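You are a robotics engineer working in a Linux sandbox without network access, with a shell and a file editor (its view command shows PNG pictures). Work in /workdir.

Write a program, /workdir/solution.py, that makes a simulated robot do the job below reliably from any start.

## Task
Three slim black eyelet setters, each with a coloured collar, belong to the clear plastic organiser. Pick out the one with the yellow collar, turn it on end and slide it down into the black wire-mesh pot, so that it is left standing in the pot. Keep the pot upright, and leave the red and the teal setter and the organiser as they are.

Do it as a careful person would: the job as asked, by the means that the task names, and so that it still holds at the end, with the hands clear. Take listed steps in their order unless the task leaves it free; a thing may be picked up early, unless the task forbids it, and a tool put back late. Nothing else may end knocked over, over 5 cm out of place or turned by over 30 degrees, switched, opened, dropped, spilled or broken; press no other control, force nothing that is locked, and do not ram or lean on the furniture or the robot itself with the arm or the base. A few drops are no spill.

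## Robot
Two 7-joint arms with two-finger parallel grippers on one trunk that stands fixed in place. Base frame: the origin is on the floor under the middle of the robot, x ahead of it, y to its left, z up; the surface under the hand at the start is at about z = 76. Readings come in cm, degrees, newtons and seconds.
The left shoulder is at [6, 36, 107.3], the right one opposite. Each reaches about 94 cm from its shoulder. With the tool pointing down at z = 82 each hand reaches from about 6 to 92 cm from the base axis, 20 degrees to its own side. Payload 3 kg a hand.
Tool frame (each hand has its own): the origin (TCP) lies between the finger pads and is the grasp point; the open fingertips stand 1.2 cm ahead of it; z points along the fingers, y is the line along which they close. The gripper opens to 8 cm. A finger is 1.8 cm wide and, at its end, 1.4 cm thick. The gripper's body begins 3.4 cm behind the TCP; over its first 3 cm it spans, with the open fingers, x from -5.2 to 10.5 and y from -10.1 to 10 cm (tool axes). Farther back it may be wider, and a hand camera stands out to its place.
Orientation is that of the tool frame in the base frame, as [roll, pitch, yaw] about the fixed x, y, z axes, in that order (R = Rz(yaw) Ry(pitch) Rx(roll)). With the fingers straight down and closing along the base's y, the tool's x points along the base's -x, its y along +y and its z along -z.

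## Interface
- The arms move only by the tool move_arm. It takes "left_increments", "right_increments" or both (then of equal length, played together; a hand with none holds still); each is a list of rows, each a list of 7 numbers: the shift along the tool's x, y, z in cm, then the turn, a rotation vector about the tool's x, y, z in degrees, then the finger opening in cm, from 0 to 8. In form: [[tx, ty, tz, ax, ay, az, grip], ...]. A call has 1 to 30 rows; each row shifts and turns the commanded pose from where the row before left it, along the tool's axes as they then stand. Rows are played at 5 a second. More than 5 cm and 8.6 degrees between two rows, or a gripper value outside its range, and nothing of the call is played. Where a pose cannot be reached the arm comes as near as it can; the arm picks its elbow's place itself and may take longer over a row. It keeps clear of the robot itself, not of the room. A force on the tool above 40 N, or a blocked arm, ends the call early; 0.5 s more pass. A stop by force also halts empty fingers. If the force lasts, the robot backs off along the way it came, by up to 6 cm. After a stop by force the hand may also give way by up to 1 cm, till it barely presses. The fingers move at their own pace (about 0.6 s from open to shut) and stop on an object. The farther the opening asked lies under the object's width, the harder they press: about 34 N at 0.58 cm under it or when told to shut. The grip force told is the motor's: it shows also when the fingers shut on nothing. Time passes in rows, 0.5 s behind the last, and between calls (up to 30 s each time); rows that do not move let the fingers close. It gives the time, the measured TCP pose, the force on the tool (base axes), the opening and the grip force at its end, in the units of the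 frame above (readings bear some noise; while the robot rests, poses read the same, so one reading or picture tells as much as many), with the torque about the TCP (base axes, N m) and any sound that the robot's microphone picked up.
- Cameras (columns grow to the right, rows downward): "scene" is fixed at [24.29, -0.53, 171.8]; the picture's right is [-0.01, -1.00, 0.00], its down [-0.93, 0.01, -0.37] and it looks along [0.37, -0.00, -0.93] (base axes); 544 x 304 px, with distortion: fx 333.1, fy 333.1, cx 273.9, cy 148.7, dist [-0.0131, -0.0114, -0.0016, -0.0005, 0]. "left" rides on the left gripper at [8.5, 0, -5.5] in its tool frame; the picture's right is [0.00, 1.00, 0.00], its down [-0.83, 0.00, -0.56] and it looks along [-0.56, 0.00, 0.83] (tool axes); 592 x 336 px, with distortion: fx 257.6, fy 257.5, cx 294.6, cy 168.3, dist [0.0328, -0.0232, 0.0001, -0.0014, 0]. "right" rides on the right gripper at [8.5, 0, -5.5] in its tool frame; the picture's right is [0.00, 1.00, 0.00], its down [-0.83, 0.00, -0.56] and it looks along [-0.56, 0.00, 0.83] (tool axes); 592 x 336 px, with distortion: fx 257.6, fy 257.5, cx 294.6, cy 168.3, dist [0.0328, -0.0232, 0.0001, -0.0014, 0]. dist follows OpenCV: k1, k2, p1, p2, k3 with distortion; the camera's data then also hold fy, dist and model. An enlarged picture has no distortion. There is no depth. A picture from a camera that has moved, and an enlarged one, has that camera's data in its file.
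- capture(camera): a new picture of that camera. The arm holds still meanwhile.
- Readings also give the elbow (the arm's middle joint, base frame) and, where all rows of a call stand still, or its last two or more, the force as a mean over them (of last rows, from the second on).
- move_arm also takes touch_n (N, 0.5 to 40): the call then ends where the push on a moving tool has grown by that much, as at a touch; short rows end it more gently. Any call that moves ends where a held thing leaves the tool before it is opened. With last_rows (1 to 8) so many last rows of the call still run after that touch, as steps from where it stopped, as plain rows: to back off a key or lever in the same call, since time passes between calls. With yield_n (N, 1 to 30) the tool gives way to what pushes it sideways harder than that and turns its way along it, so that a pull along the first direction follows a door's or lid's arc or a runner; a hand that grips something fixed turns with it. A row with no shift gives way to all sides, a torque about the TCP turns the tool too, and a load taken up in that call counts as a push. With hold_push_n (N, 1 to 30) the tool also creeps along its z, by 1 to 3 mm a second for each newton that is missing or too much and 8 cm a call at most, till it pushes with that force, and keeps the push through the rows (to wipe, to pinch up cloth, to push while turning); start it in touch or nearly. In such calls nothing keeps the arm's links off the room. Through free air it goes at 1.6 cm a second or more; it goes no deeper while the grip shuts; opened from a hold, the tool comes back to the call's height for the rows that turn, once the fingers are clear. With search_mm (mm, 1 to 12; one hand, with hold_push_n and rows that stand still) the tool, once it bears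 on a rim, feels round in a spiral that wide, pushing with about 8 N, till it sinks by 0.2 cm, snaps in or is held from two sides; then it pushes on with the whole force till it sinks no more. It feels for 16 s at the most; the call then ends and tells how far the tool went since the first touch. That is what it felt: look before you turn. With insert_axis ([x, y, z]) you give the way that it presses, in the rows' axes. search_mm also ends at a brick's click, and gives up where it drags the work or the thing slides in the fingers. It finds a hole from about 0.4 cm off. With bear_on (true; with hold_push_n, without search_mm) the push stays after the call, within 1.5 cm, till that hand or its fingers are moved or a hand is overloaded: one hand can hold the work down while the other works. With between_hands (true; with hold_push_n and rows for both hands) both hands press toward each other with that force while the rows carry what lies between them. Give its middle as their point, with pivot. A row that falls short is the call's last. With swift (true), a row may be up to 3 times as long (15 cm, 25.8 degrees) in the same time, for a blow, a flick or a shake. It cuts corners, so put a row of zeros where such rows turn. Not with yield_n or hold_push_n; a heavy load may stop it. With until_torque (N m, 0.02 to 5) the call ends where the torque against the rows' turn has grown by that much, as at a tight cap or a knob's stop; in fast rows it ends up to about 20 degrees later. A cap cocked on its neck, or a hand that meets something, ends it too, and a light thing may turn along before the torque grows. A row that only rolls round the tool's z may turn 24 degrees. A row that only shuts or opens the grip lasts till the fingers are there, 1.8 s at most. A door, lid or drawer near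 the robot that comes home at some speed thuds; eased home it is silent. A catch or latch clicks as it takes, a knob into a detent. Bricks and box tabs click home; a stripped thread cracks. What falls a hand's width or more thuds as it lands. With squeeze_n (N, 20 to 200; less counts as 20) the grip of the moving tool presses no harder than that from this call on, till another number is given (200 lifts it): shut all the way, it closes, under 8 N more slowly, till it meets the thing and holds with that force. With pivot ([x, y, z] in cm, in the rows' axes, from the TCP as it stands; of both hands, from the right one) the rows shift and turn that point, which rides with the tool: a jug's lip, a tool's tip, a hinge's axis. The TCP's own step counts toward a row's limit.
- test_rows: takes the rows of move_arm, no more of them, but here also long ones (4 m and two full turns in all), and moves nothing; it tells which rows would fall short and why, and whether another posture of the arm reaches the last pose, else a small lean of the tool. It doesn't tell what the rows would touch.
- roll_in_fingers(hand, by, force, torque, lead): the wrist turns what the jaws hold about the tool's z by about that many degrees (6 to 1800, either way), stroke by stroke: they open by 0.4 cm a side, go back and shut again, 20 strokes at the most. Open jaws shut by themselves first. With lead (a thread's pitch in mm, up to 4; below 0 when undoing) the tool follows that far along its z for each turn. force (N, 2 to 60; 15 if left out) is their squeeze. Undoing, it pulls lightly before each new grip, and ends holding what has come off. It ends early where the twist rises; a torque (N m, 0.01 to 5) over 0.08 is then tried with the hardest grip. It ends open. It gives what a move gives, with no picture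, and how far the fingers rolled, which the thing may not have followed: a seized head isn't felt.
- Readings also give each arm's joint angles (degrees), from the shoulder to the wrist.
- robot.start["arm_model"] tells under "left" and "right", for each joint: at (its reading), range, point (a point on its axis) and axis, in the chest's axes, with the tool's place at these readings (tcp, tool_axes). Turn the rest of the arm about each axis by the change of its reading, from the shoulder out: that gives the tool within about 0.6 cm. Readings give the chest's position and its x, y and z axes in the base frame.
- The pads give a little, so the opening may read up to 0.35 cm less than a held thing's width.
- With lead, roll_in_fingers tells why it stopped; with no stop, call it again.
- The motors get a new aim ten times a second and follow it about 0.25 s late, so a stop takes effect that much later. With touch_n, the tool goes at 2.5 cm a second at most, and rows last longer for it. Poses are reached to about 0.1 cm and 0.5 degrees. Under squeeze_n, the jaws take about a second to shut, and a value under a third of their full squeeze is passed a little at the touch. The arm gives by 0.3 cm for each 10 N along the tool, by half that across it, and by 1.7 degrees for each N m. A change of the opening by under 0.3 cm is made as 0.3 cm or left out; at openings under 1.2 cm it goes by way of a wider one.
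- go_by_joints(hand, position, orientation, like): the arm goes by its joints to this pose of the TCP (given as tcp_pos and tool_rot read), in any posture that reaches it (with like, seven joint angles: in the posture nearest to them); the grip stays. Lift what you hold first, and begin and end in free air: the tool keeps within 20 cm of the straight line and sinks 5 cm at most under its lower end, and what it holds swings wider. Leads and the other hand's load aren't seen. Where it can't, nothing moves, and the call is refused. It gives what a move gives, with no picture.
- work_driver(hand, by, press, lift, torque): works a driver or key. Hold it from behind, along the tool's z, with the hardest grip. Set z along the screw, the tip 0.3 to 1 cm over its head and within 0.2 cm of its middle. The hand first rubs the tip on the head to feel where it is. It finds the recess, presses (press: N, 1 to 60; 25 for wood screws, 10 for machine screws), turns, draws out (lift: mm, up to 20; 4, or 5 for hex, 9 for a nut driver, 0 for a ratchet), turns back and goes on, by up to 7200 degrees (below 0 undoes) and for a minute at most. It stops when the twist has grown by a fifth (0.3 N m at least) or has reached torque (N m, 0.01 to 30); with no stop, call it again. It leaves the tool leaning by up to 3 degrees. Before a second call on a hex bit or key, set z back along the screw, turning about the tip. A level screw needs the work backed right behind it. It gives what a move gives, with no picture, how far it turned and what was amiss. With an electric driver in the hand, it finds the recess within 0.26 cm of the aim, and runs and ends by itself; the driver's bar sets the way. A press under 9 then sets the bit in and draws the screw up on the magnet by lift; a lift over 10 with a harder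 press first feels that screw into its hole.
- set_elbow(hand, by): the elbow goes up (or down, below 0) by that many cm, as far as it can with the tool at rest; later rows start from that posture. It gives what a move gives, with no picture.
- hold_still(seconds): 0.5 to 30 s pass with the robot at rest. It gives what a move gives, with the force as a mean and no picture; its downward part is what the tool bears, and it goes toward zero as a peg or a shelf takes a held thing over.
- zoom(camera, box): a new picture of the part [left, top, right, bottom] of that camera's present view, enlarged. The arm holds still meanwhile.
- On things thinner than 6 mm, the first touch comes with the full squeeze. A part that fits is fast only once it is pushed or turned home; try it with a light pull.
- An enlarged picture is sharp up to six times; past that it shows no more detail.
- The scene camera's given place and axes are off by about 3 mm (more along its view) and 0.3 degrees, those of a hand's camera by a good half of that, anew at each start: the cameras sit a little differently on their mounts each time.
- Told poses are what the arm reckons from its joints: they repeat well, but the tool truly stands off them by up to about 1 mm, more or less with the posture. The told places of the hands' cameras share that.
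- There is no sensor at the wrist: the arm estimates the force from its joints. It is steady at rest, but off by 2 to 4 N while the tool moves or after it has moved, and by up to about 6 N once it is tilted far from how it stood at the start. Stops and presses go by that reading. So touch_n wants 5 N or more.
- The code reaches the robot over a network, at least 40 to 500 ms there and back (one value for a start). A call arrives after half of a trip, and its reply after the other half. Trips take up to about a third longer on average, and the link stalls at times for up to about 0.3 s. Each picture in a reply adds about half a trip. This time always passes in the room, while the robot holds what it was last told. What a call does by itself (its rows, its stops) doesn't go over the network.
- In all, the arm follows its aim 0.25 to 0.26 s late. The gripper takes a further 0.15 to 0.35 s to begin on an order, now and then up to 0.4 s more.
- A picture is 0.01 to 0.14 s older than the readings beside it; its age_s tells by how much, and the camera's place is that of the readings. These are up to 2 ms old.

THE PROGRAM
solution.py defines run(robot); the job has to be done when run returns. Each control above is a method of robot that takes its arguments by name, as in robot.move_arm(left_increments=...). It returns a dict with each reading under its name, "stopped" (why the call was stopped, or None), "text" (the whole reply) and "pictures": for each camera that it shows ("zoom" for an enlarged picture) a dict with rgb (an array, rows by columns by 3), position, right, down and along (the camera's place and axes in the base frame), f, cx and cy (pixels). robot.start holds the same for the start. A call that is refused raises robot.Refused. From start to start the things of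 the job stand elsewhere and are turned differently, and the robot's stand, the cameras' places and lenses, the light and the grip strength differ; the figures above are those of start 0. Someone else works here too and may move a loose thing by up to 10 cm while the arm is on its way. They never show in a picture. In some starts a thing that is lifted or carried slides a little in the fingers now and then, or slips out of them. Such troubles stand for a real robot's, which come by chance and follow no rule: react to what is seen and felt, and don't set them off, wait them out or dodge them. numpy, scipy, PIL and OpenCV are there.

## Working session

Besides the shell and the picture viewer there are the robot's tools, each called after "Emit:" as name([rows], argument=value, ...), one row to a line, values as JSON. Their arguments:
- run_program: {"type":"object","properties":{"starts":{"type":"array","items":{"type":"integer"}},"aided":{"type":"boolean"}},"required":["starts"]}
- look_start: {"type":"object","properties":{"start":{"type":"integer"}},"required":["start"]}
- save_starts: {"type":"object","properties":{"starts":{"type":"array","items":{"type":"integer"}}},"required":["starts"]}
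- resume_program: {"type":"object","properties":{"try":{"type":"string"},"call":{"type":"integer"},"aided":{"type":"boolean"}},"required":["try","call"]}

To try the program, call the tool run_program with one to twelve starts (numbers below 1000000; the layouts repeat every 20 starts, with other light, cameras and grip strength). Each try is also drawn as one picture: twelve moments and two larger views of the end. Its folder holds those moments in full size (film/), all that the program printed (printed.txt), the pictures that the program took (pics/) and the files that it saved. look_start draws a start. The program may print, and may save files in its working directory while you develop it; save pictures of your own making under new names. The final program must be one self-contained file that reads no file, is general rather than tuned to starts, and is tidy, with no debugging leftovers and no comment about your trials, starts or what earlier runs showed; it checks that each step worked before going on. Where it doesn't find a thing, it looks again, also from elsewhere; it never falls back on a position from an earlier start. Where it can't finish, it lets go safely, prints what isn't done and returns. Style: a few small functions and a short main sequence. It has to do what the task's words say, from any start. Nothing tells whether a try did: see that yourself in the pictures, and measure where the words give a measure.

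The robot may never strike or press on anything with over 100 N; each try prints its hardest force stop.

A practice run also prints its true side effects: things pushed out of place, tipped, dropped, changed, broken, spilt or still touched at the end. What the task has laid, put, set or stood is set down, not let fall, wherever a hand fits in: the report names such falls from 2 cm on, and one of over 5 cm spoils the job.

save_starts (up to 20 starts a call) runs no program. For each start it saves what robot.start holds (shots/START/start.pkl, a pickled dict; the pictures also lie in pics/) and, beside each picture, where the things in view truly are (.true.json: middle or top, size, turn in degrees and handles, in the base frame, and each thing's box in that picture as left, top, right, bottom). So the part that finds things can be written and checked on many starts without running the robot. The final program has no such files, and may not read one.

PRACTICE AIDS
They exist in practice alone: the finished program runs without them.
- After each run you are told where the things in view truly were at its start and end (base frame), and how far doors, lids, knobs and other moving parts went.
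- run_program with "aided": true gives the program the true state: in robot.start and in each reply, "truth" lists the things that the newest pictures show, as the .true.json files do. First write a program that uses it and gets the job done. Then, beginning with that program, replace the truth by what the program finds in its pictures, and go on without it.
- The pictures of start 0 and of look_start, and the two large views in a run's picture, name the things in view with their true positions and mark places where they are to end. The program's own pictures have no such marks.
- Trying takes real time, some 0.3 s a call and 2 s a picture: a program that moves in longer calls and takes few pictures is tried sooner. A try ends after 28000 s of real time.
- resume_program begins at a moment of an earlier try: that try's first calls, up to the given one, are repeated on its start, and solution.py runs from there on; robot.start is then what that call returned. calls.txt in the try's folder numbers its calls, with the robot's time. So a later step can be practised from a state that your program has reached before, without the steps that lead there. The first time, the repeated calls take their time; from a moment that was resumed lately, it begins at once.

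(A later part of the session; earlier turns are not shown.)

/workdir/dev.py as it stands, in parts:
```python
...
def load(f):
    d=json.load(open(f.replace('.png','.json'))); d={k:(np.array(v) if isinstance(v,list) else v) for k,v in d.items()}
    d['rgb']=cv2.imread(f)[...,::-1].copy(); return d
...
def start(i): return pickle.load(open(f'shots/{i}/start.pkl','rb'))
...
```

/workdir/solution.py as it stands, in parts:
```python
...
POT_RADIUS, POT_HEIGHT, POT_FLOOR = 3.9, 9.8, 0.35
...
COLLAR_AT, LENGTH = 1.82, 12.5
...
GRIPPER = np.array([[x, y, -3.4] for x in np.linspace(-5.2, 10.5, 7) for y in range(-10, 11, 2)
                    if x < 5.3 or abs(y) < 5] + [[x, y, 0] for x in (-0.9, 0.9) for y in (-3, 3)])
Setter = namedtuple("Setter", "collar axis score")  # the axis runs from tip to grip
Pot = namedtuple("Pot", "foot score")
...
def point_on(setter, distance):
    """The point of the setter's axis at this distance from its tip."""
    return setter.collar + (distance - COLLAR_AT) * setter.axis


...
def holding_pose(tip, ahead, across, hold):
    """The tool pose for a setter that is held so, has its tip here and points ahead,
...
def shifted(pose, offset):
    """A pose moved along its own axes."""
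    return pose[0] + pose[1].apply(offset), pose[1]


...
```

View /workdir/runs/007_start0/film.png

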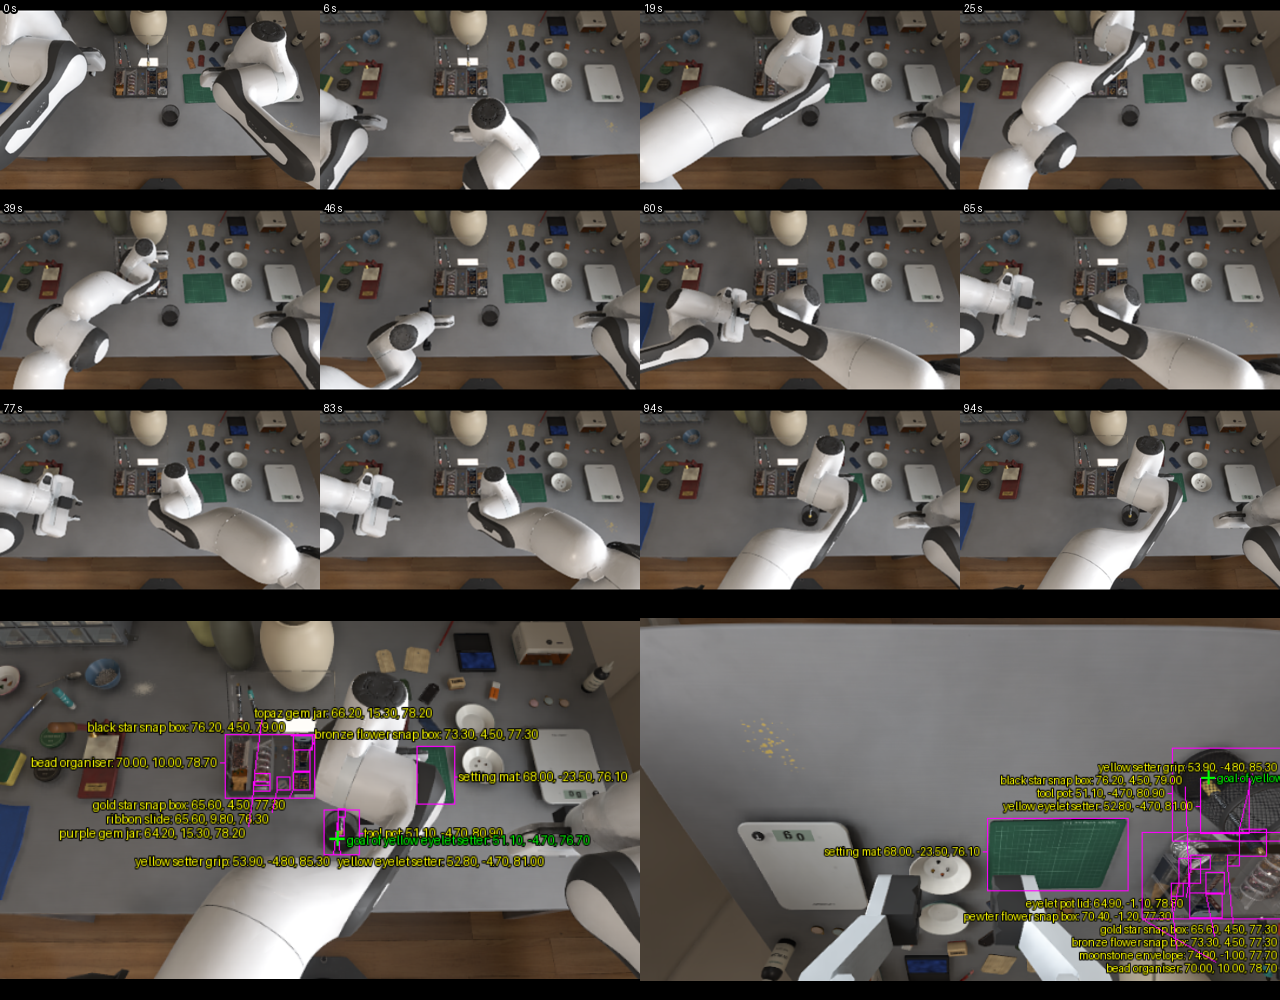

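```bash
cd /workdir && python - <<'E'
import pickle,numpy as np
s=pickle.load(open('shots/0/start.pkl','rb'))
print(s.keys())
import pprint; pprint.pprint(s['arm_model'],width=200,compact=True)
E
cat runs/007_start3/log.txt | cut -c1-150 | tail -60 | head -45
```

```text
dict_keys(['stopped', 'text', 'time_s', 'left_tcp_pos', 'left_tool_rot', 'left_ft_force', 'left_moment', 'left_grip_width', 'left_grip_force', 'left_joint angles', 'left_elbow', 'right_tcp_pos', 'right_tool_rot', 'right_ft_force', 'right_moment', 'right_grip_width', 'right_grip_force', 'right_joint angles', 'right_elbow', 'chest position', 'chest axes', 'pictures', 'arm_model'])
{'left': {'at': [5.91, -11.43, 5.28, 116.32, 1.08, 75.05, 10.76],
          'axis': [[0.0, 0.0, -1.0], [0.1029, 0.9947, 0.0], [0.1972, -0.0204, -0.9802], [0.1922, 0.9812, 0.0182], [-0.9491, 0.1811, 0.2576], [0.1874, 0.9823, 0.0], [-0.0003, 0.0001, 1.0]],
          'point': [[6.0, 36.0, 0.0], [6.0, 36.0, 0.0], [-0.23, 36.64, 30.97], [7.7, 35.06, 32.6], [46.2, 27.56, 30.68], [46.2, 27.56, 30.68], [54.85, 25.9, 19.98]],
          'range': [[-164.0, 164.0], [-99.0, 99.0], [-164.0, 164.0], [6.0, 174.0], [-164.0, 164.0], [-33.0, 179.0], [-209.0, 119.0]],
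          'slides': [False, False, False, False, False, False, False],
          'tcp': [54.86, 25.9, 9.98],
          'tool_axes': [[-1.0, 0.0008, -0.0003], [0.0008, 1.0, -0.0001], [0.0003, -0.0001, -1.0]]},
 'right': {'at': [8.05, -12.79, 7.19, 127.44, 1.75, 65.35, 14.34],
           'axis': [[0.0, 0.0, 1.0], [-0.14, 0.9901, 0.0], [-0.2191, -0.031, 0.9752], [-0.2598, 0.9653, -0.0277], [0.8799, 0.2248, -0.4186], [-0.2476, 0.9689, 0.0], [-0.0016, -0.0004, -1.0]],
           'point': [[6.0, -36.0, 0.0], [6.0, -36.0, 0.0], [-0.92, -36.98, 30.82], [6.83, -34.84, 32.63], [43.9, -25.11, 24.04], [43.9, -25.11, 24.04], [52.41, -22.93, 13.33]],
           'range': [[-164.0, 164.0], [-99.0, 99.0], [-164.0, 164.0], [6.0, 174.0], [-164.0, 164.0], [-33.0, 179.0], [-209.0, 119.0]],
           'slides': [False, False, False, False, False, False, False],
           'tcp': [52.4, -22.94, 3.33],
           'tool_axes': [[-1.0, 0.0001, 0.0016], [0.0001, 1.0, -0.0004], [-0.0016, -0.0004, -1.0]]}}
      grasp [5.0, 0.0, 0.13, 1.0] 0
      grasp [5.0, 0.0, -0.13, 1.0] 0
      grasp [5.0, -0.25, 0.0, 1.0] 0
      grasp [5.0, 0.25, 0.0, 1.0] 0
      grasp [7, 0, 0, -1] 0
      grasp [10.8, -0.65, 0.0, 1.0] 0
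      grasp [1.8, 0.65, 0.0, -1.0] 0
      TROUBLE the fingers could not get at the setter
301.1 r move [40.3, 1.3, 100.0] err 0.12 0.2 w 7.97 yell[42.6, -5.8, 76.7] 102.0/90 tool[46.5, -18.4, 80.9] 77.0/0
303.2 r move [36.0, -18.0, 105.9] err 0.09 0.4 w 7.97 yell[42.6, -5.8, 76.7] 102.0/90 tool[46.5, -18.4, 80.9] 77.0/0
303.2 r look [36.0, -18.0, 105.9] w 7.97 yell[42.6, -5.8, 76.7] 102.0/90 tool[46.5, -18.4, 80.9] 77.0/0
305.4 r move [36.0, -2.0, 105.9] err 0.07 0.5 w 7.97 yell[42.6, -5.8, 76.7] 102.0/90 tool[46.5, -18.4, 80.9] 77.0/0
305.4 r look [36.0, -2.0, 105.9] w 7.97 yell[42.6, -5.8, 76.7] 102.0/90 tool[46.5, -18.4, 80.9] 77.0/0
      pot?  pot [46.2, -18.2] score 0.97 ERR 0.42
309.3 r move [49.7, -21.0, 103.0] err 0.15 0.2 w 7.97 yell[42.6, -5.8, 76.7] 102.0/90 tool[46.5, -18.4, 80.9] 77.0/0
309.3 r look [49.7, -21.0, 103.0] w 7.97 yell[42.6, -5.8, 76.7] 102.0/90 tool[46.5, -18.4, 80.9] 77.0/0
311.6 r move [49.8, -15.2, 103.0] err 0.15 0.4 w 7.97 yell[42.6, -5.8, 76.7] 102.0/90 tool[46.5, -18.4, 80.9] 77.0/0
311.6 r look [49.8, -15.2, 103.0] w 7.97 yell[42.6, -5.8, 76.7] 102.0/90 tool[46.5, -18.4, 80.9] 77.0/0
      verify [] [] pot [46.5, -18.2] score 0.87 ERR 0.17
315.2 r move [40.0, -39.8, 106.0] err 0.17 0.2 w 7.97 yell[42.6, -5.8, 76.7] 102.0/90 tool[46.5, -18.4, 80.9] 77.0/0
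318.4 l move [57.9, 14.2, 106.1] err 0.24 0.1 w 7.97 yell[42.6, -5.8, 76.7] 102.0/90 tool[46.5, -18.4, 80.9] 77.0/0
318.4 l look [57.9, 14.2, 106.1] w 7.97 yell[42.6, -5.8, 76.7] 102.0/90 tool[46.5, -18.4, 80.9] 77.0/0
320.8 l move [57.9, -2.1, 106.0] err 0.14 0.0 w 7.97 yell[42.6, -5.8, 76.7] 102.0/90 tool[46.5, -18.4, 80.9] 77.0/0
320.8 l look [57.9, -2.1, 106.0] w 7.97 yell[42.6, -5.8, 76.7] 102.0/90 tool[46.5, -18.4, 80.9] 77.0/0
      setter?  mid [68.7, 21.4, 77.7] ax [-0.48, -0.42, 0.77] score 0.23 ERR ax -23.12 lat 29.74
326.8 l move [40.3, 40.0, 106.0] err 0.27 0.1 w 7.97 yell[42.6, -5.8, 76.7] 102.0/90 tool[46.5, -18.4, 80.9] 77.0/0
328.9 r move [36.0, -17.9, 105.9] err 0.15 0.4 w 7.97 yell[42.6, -5.8, 76.7] 102.0/90 tool[46.5, -18.4, 80.9] 77.0/0
328.9 r look [36.0, -17.9, 105.9] w 7.97 yell[42.6, -5.8, 76.7] 102.0/90 tool[46.5, -18.4, 80.9] 77.0/0
330.9 r move [36.0, -2.0, 106.1] err 0.07 0.4 w 7.97 yell[42.6, -5.8, 76.7] 102.0/90 tool[46.5, -18.4, 80.9] 77.0/0
330.9 r look [36.0, -2.0, 106.1] w 7.97 yell[42.6, -5.8, 76.7] 102.0/90 tool[46.5, -18.4, 80.9] 77.0/0
      setter?  mid [42.6, -5.8, 76.7] ax [-0.98, -0.21, -0.03] score 0.59 ERR ax -0.00 lat 0.02
334.5 r move [40.3, -12.7, 97.0] err 0.08 0.3 w 7.97 yell[42.6, -5.8, 76.7] 102.0/90 tool[46.5, -18.4, 80.9] 77.0/0
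334.5 r look [40.3, -12.7, 97.0] w 7.97 yell[42.6, -5.8, 76.7] 102.0/90 tool[46.5, -18.4, 80.9] 77.0/0
337.3 r move [40.2, 1.2, 97.0] err 0.08 0.2 w 7.97 yell[42.6, -5.8, 76.7] 102.0/90 tool[46.5, -18.4, 80.9] 77.0/0
337.3 r look [40.2, 1.2, 97.0] w 7.97 yell[42.6, -5.8, 76.7] 102.0/90 tool[46.5, -18.4, 80.9] 77.0/0
      close  mid [42.7, -5.8, 76.6] ax [-0.98, -0.2, -0.04] score 0.66 ERR ax -0.07 lat 0.11
      grasp [5, 0, 0, 1] 0
      grasp [5.0, 0.0, 0.13, 1.0] 0
      grasp [5.0, 0.0, -0.13, 1.0] 0
      grasp [5.0, -0.25, 0.0, 1.0] 0
      grasp [5.0, 0.25, 0.0, 1.0] 0
      grasp [7, 0, 0, -1] 0
      grasp [10.8, -0.65, 0.0, 1.0] 1
345.3 r move [31.7, -8.1, 97.0] err 0.05 0.1 w 2.98 yell[42.6, -5.8, 76.7] 102.0/90 tool[46.5, -18.4, 80.9] 77.0/0
347.0 r move [31.7, -8.1, 83.4] err 0.05 0.3 w 2.98 yell[42.6, -5.8, 76.7] 102.0/90 tool[46.5, -18.4, 80.9] 77.0/0
```

```bash
cd /workdir && grep -n -B6 -A3 TROUBLE runs/007_start9/log.txt | cut -c1-200 | tail -48; echo; grep -n -B3 -A1 'slipped' runs/007_start3/log.txt | cut -c1-200; grep -n -B3 -A1 'slipped' runs/007_start10/log.txt | cut -c1-200
```

```text
22- 28.5 l look [78.2, 6.4, 91.8] w 2.99 yell[81.5, 6.2, 84.0] -90.0/57 tool[43.4, -13.8, 80.9] 162.0/0 lid 144.1
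23-      inspect [0.63, 0.65, 0.76] mid [81.9, 6.5, 83.9] ax [0.84, 0.01, 0.54] score 0.70 ERR ax 0.25 lat 0.41
24- 30.4 l move [79.0, 6.4, 90.0] err 0.08 0.4 w 2.99 yell[81.5, 6.2, 84.0] -90.0/57 tool[43.4, -13.8, 80.9] 162.0/0 lid 144.1
25- 34.8 l move [81.7, 6.5, 84.6] err 0.10 0.1 w 2.99 yell[81.5, 6.2, 84.0] -90.0/57 tool[43.4, -13.8, 80.9] 162.0/0 lid 144.2
26- 36.2 l fingers [81.8, 6.5, 84.6] w 0.9 yell[81.5, 6.4, 84.0] -90.0/57 tool[43.4, -13.8, 80.9] 162.0/0 lid 144.3
27- 37.9 l move [81.8, 6.5, 92.9] err 2.08 0.1 w 0.0 yell[81.4, 6.3, 84.0] -82.0/57 tool[43.4, -13.8, 80.9] 162.0/0 lid 145.0 STOP stopped in row 5 (left hand): the held thing left the tool; the comma
28:      TROUBLE the setter slipped out of the fingers
29- 39.4 l move [81.8, 6.5, 100.0] err 0.02 0.2 w 0.0 yell[81.4, 6.3, 84.0] -82.0/58 tool[43.4, -13.8, 80.9] 162.0/0 lid 145.0
30- 42.9 l move [40.0, 39.9, 106.0] err 0.08 0.3 w 0.0 yell[81.4, 6.3, 84.0] -82.0/58 tool[43.4, -13.8, 80.9] 162.0/0
31- 45.0 r move [35.9, -18.1, 106.0] err 0.14 0.2 w 8.0 yell[81.4, 6.3, 84.0] -82.0/58 tool[43.4, -13.8, 80.9] 162.0/0
--
55- 73.7 l look [78.0, 6.3, 91.7] w 2.99 yell[81.4, 6.3, 84.0] -82.0/58 tool[43.4, -13.8, 80.9] 162.0/0 lid 145.0
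56-      inspect [0.67, 0.46, 0.76] mid [81.8, 6.7, 83.9] ax [0.85, 0.06, 0.53] score 0.66 ERR ax 0.29 lat 0.48
57- 75.8 l move [79.1, 6.5, 90.1] err 0.06 0.4 w 2.99 yell[81.4, 6.3, 84.0] -82.0/58 tool[43.4, -13.8, 80.9] 162.0/0 lid 145.0
58- 80.1 l move [81.7, 6.6, 84.7] err 0.10 0.4 w 2.99 yell[81.4, 6.3, 84.0] -82.0/58 tool[43.4, -13.8, 80.9] 162.0/0 lid 145.0
59- 81.5 l fingers [81.7, 6.7, 84.7] w 0.9 yell[81.4, 6.5, 83.9] -85.0/58 tool[43.4, -13.8, 80.9] 162.0/0 lid 145.0
60- 83.1 l move [81.7, 6.7, 91.7] err 3.33 0.0 w 0.0 yell[81.6, 6.7, 84.1] -101.0/58 tool[43.4, -13.8, 80.9] 162.0/0 lid 145.4 STOP stopped in row 5 (left hand): the held thing left the tool; the comm
61:      TROUBLE the setter slipped out of the fingers
62- 84.7 l move [81.6, 6.8, 100.0] err 0.13 0.0 w 0.0 yell[81.6, 6.7, 84.1] -101.0/58 tool[43.4, -13.8, 80.9] 162.0/0 lid 145.4
63- 89.0 l move [40.2, 40.0, 106.1] err 0.18 0.1 w 0.0 yell[81.6, 6.7, 84.1] -101.0/58 tool[43.4, -13.8, 80.9] 162.0/0
64- 91.1 r move [36.0, -18.0, 106.0] err 0.05 0.4 w 8.0 yell[81.6, 6.7, 84.1] -101.0/58 tool[43.4, -13.8, 80.9] 162.0/0
--
101-144.9 r move [46.0, 4.2, 102.2] err 0.13 0.4 w 4.41 yell[46.0, 12.0, 94.8] 157.0/48 tool[43.4, -13.8, 80.9] 162.0/0
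102-147.1 r move [45.9, 7.1, 99.4] err 0.08 0.0 w 4.41 yell[46.0, 12.0, 94.8] 157.0/48 tool[43.4, -13.8, 80.9] 162.0/0
103-148.6 r fingers [45.9, 7.1, 99.4] w 1.28 yell[46.0, 12.0, 94.8] 157.0/47 tool[43.4, -13.8, 80.9] 162.0/0
104-149.8 l fingers [45.9, 11.7, 95.7] w 4.0 yell[45.9, 12.0, 94.8] 157.0/47 tool[43.4, -13.8, 80.9] 162.0/0
105-151.4 l move [46.0, 20.4, 106.6] err 0.09 0.1 w 4.0 yell[45.9, 12.0, 94.8] 157.0/47 tool[43.4, -13.8, 80.9] 162.0/0
106-152.7 r move [45.9, 7.2, 100.3] err 1.08 28.2 w 0.0 yell[46.5, 8.4, 80.8] 147.0/12 tool[43.4, -13.8, 80.9] 162.0/0 STOP stopped in row 3 (right hand): the held thing left the tool; the commanded p
107:      TROUBLE the setter slipped out of the fingers
108-156.1 l move [40.0, 40.1, 106.1] err 0.13 0.2 w 4.0 yell[46.1, 4.8, 76.7] -176.0/90 tool[43.4, -13.8, 80.9] 162.0/0
109-158.3 r move [36.0, -18.0, 106.0] err 0.07 0.6 w 7.97 yell[46.1, 4.8, 76.7] -176.0/90 tool[43.4, -13.8, 80.9] 162.0/0
110-158.3 r look [36.0, -18.0, 106.0] w 7.97 yell[46.1, 4.8, 76.7] -176.0/90 tool[43.4, -13.8, 80.9] 162.0/0
--
157-230.8 r move [46.2, 6.9, 101.9] err 0.04 0.3 w 1.3 yell[46.0, 6.8, 95.3] -150.0/0 tool[43.4, -13.8, 80.9] 162.0/0
158-232.7 r move [44.9, -13.6, 100.3] err 0.06 0.3 w 1.3 yell[44.1, -13.6, 93.8] -150.0/6 tool[43.4, -13.8, 80.9] 162.0/0
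159-232.7 r look [44.9, -13.6, 100.3] w 1.3 yell[44.1, -13.7, 93.8] -150.0/6 tool[43.4, -13.8, 80.9] 162.0/0
160-      held [11.28, 0.02, 0.01, -0.03] mid [44.2, -13.6, 93.7] ax [0.12, 0.0, 0.99] score 1.18 ERR ax -0.08 lat 0.14
161-      over  pot [43.6, -13.6] score 0.80 ERR 0.25
162-238.1 r move [45.2, -13.5, 90.4] err 0.80 0.3 w 0.0 yell[47.5, -12.5, 80.9] -146.0/19 tool[46.2, -12.5, 80.9] 162.0/0 STOP stopped in row 21 (right hand): the held thing left the tool; the command
163:      TROUBLE the setter slipped out of the fingers
164-241.8 l move [39.9, 40.0, 106.0] err 0.09 0.1 w 4.0 yell[47.5, -12.5, 80.9] -146.0/19 tool[46.2, -12.5, 80.9] 162.0/0
165-243.4 r move [45.3, -13.4, 100.0] err 0.06 0.1 w 0.0 yell[47.5, -12.5, 80.9] -146.0/19 tool[46.2, -12.5, 80.9] 162.0/0
166-244.8 r move [36.0, -18.1, 105.9] err 0.09 0.3 w 7.97 yell[47.5, -12.5, 80.9] -146.0/19 tool[46.2, -12.5, 80.9] 162.0/0

25- 33.7 l move [81.5, 6.2, 84.5] err 0.12 0.3 w 3.02 yell[81.5, 6.2, 84.0] -90.0/57 tool[46.5, -18.4, 80.9] 77.0/0 lid 144.2
26- 35.2 l fingers [81.5, 6.2, 84.5] w 0.89 yell[81.5, 6.3, 84.0] -90.0/57 tool[46.5, -18.4, 80.9] 77.0/0 lid 144.2
27- 36.5 l move [81.5, 6.2, 90.9] err 4.10 0.1 w 0.0 yell[81.4, 6.1, 84.0] -81.0/57 tool[46.5, -18.4, 80.9] 77.0/0 lid 144.5 STOP stopped in row 4 (left hand): the held thing left the tool; the comman
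28:      TROUBLE the setter slipped out of the fingers
29- 38.2 l move [81.5, 6.2, 100.0] err 0.05 0.1 w 0.0 yell[81.4, 6.1, 84.0] -81.0/57 tool[46.5, -18.4, 80.9] 77.0/0 lid 144.5
--
72-105.4 l move [46.0, 15.8, 106.8] err 0.06 0.1 w 3.98 yell[46.1, 7.0, 95.2] -174.0/44 tool[46.5, -18.4, 80.9] 77.0/0
73-107.5 r move [45.8, 2.5, 101.9] err 0.06 0.3 w 1.32 yell[46.1, 2.6, 95.3] -172.0/1 tool[46.5, -18.4, 80.9] 77.0/0
74-109.1 r move [46.8, -9.0, 101.0] err 9.31 2.9 w 0.0 yell[43.2, -8.7, 76.8] 147.0/90 tool[46.5, -18.4, 80.9] 77.0/0 STOP stopped in row 4 (right hand): the held thing left the tool; the commanded po
75:      TROUBLE the setter slipped out of the fingers
76-112.6 l move [40.0, 40.0, 106.0] err 0.04 0.4 w 3.98 yell[43.0, -8.6, 76.7] 60.0/90 tool[46.5, -18.4, 80.9] 77.0/0
--
117-160.9 r move [44.2, -6.4, 77.6] err 0.11 0.1 w 3.0 yell[43.0, -8.6, 76.7] 60.0/90 tool[46.5, -18.4, 80.9] 77.0/0
118-162.4 r fingers [44.2, -6.4, 77.6] w 1.27 yell[42.9, -8.5, 76.7] -31.0/90 tool[46.5, -18.4, 80.9] 77.0/0
119-163.7 r move [44.3, -6.3, 84.2] err 10.84 0.1 w 0.0 yell[43.4, -8.8, 76.7] 146.0/90 tool[46.5, -18.4, 80.9] 77.0/0 STOP stopped in row 4 (right hand): the held thing left the tool; the commanded p
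120:      TROUBLE the setter slipped out of the fingers
121-166.0 r move [44.3, -6.3, 100.0] err 0.05 0.2 w 0.0 yell[43.4, -8.8, 76.7] 146.0/90 tool[46.5, -18.4, 80.9] 77.0/0
--
164-216.2 r move [44.9, -6.5, 95.0] err 0.10 0.1 w 1.27 yell[43.4, -8.8, 94.1] 147.0/90 tool[46.5, -18.4, 80.9] 77.0/0
165-217.5 r move [44.9, -6.5, 99.9] err 0.08 0.0 w 1.27 yell[43.4, -8.8, 99.1] 147.0/90 tool[46.5, -18.4, 80.9] 77.0/0
166-219.9 r move [45.4, -3.7, 98.2] err 6.40 95.9 w 0.0 yell[42.6, -5.8, 76.7] 102.0/90 tool[46.5, -18.4, 80.9] 77.0/0 STOP stopped in row 7 (right hand): the held thing left the tool; the commanded p
167:      TROUBLE the setter slipped out of the fingers
168-220.8 r move [45.3, -3.7, 100.0] err 0.05 0.1 w 0.0 yell[42.6, -5.8, 76.7] 102.0/90 tool[46.5, -18.4, 80.9] 77.0/0
```

```bash
cd /workdir && cat > t8.py <<'E'
import numpy as np, itertools
import solution as S
from solution import *
def gp(setter,distance,lean,roll,twist,flip):
    axis=Rotation.from_rotvec(twist*Z).apply(setter.axis)
    angle=flip*np.pi/2-lean
    hold=np.array([distance,0.7*np.sin(angle),angle,0])
    across=Rotation.from_rotvec(roll*axis).apply(flip*np.cross(Z,axis))
    return holding_pose(point_on(setter,distance)-distance*axis,-axis,across,hold)
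def clear(pose,pot,m):
    points=np.vstack([shifted(pose,GRIPPER-b*Z)[0] for b in (0,3,6,9,12)])-pot.foot
    beside=np.hypot(points[:,0],points[:,1])>POT_RADIUS+m
    return np.all(points[:,2]>np.where(beside,0.3,POT_HEIGHT+0.5))
pot=Pot(np.array([50,0,76.]),1); rng=np.random.default_rng(0)
cases=[]
while len(cases)<150:
    mid=pot.foot+[*rng.uniform(-14,14,2),0.7]; a=rng.uniform(0,6.28); ax=np.array([np.cos(a),np.sin(a),0])
    d=np.min(np.linalg.norm((mid+np.linspace(-6.25,6.25,26)[:,None]*ax-pot.foot)[:,:2],axis=1))
    if 4.6<d<9: cases.append((Setter(mid-(6.25-COLLAR_AT)*ax,ax,1),d))
sets={'no twist':list(itertools.product((5,1.8,10.8),(0,-.3,.65),(0,),(0,),(1,-1))),
 'twist':list(itertools.product((5,1.8,10.8),(0,-.3,.65),(0,),(0,.6,-.6),(1,-1))),
 'twist+ends':list(itertools.product((5,1.3,11.3),(0,-.3,.65),(0,),(0,.6,-.6),(1,-1))),
 'twist+ends2':list(itertools.product((5,1.3,11.3),(0,-.3,.65),(0,),(0,.4,-.4,.75,-.75),(1,-1))),
 }
for k,G in sets.items():
  for m in (0.7,0.3):
    ok=[any(clear(gp(s,*g),pot,m) for g in G) for s,d in cases]
    ok=np.array(ok); d=np.array([c[1] for c in cases])
    print(k,m,ok.mean().round(2),[ (ok[(d>a)&(d<a+1)].mean().round(2)) for a in (4.6,5.6,6.6,7.6)])
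E
time python t8.py
```

```text
no twist 0.7 0.85 [np.float64(0.82), np.float64(0.8), np.float64(0.89), np.float64(0.92)]
no twist 0.3 0.86 [np.float64(0.85), np.float64(0.84), np.float64(0.89), np.float64(0.92)]
twist 0.7 0.95 [np.float64(0.94), np.float64(0.88), np.float64(0.97), np.float64(0.97)]
twist 0.3 0.97 [np.float64(0.94), np.float64(0.92), np.float64(1.0), np.float64(1.0)]
twist+ends 0.7 0.97 [np.float64(0.94), np.float64(0.92), np.float64(1.0), np.float64(1.0)]
twist+ends 0.3 0.99 [np.float64(0.97), np.float64(1.0), np.float64(1.0), np.float64(1.0)]
twist+ends2 0.7 0.99 [np.float64(0.94), np.float64(1.0), np.float64(1.0), np.float64(1.0)]
twist+ends2 0.3 0.99 [np.float64(0.97), np.float64(1.0), np.float64(1.0), np.float64(1.0)]
real	0m3.820s
user	0m3.822s
sys	0m0.068s
```

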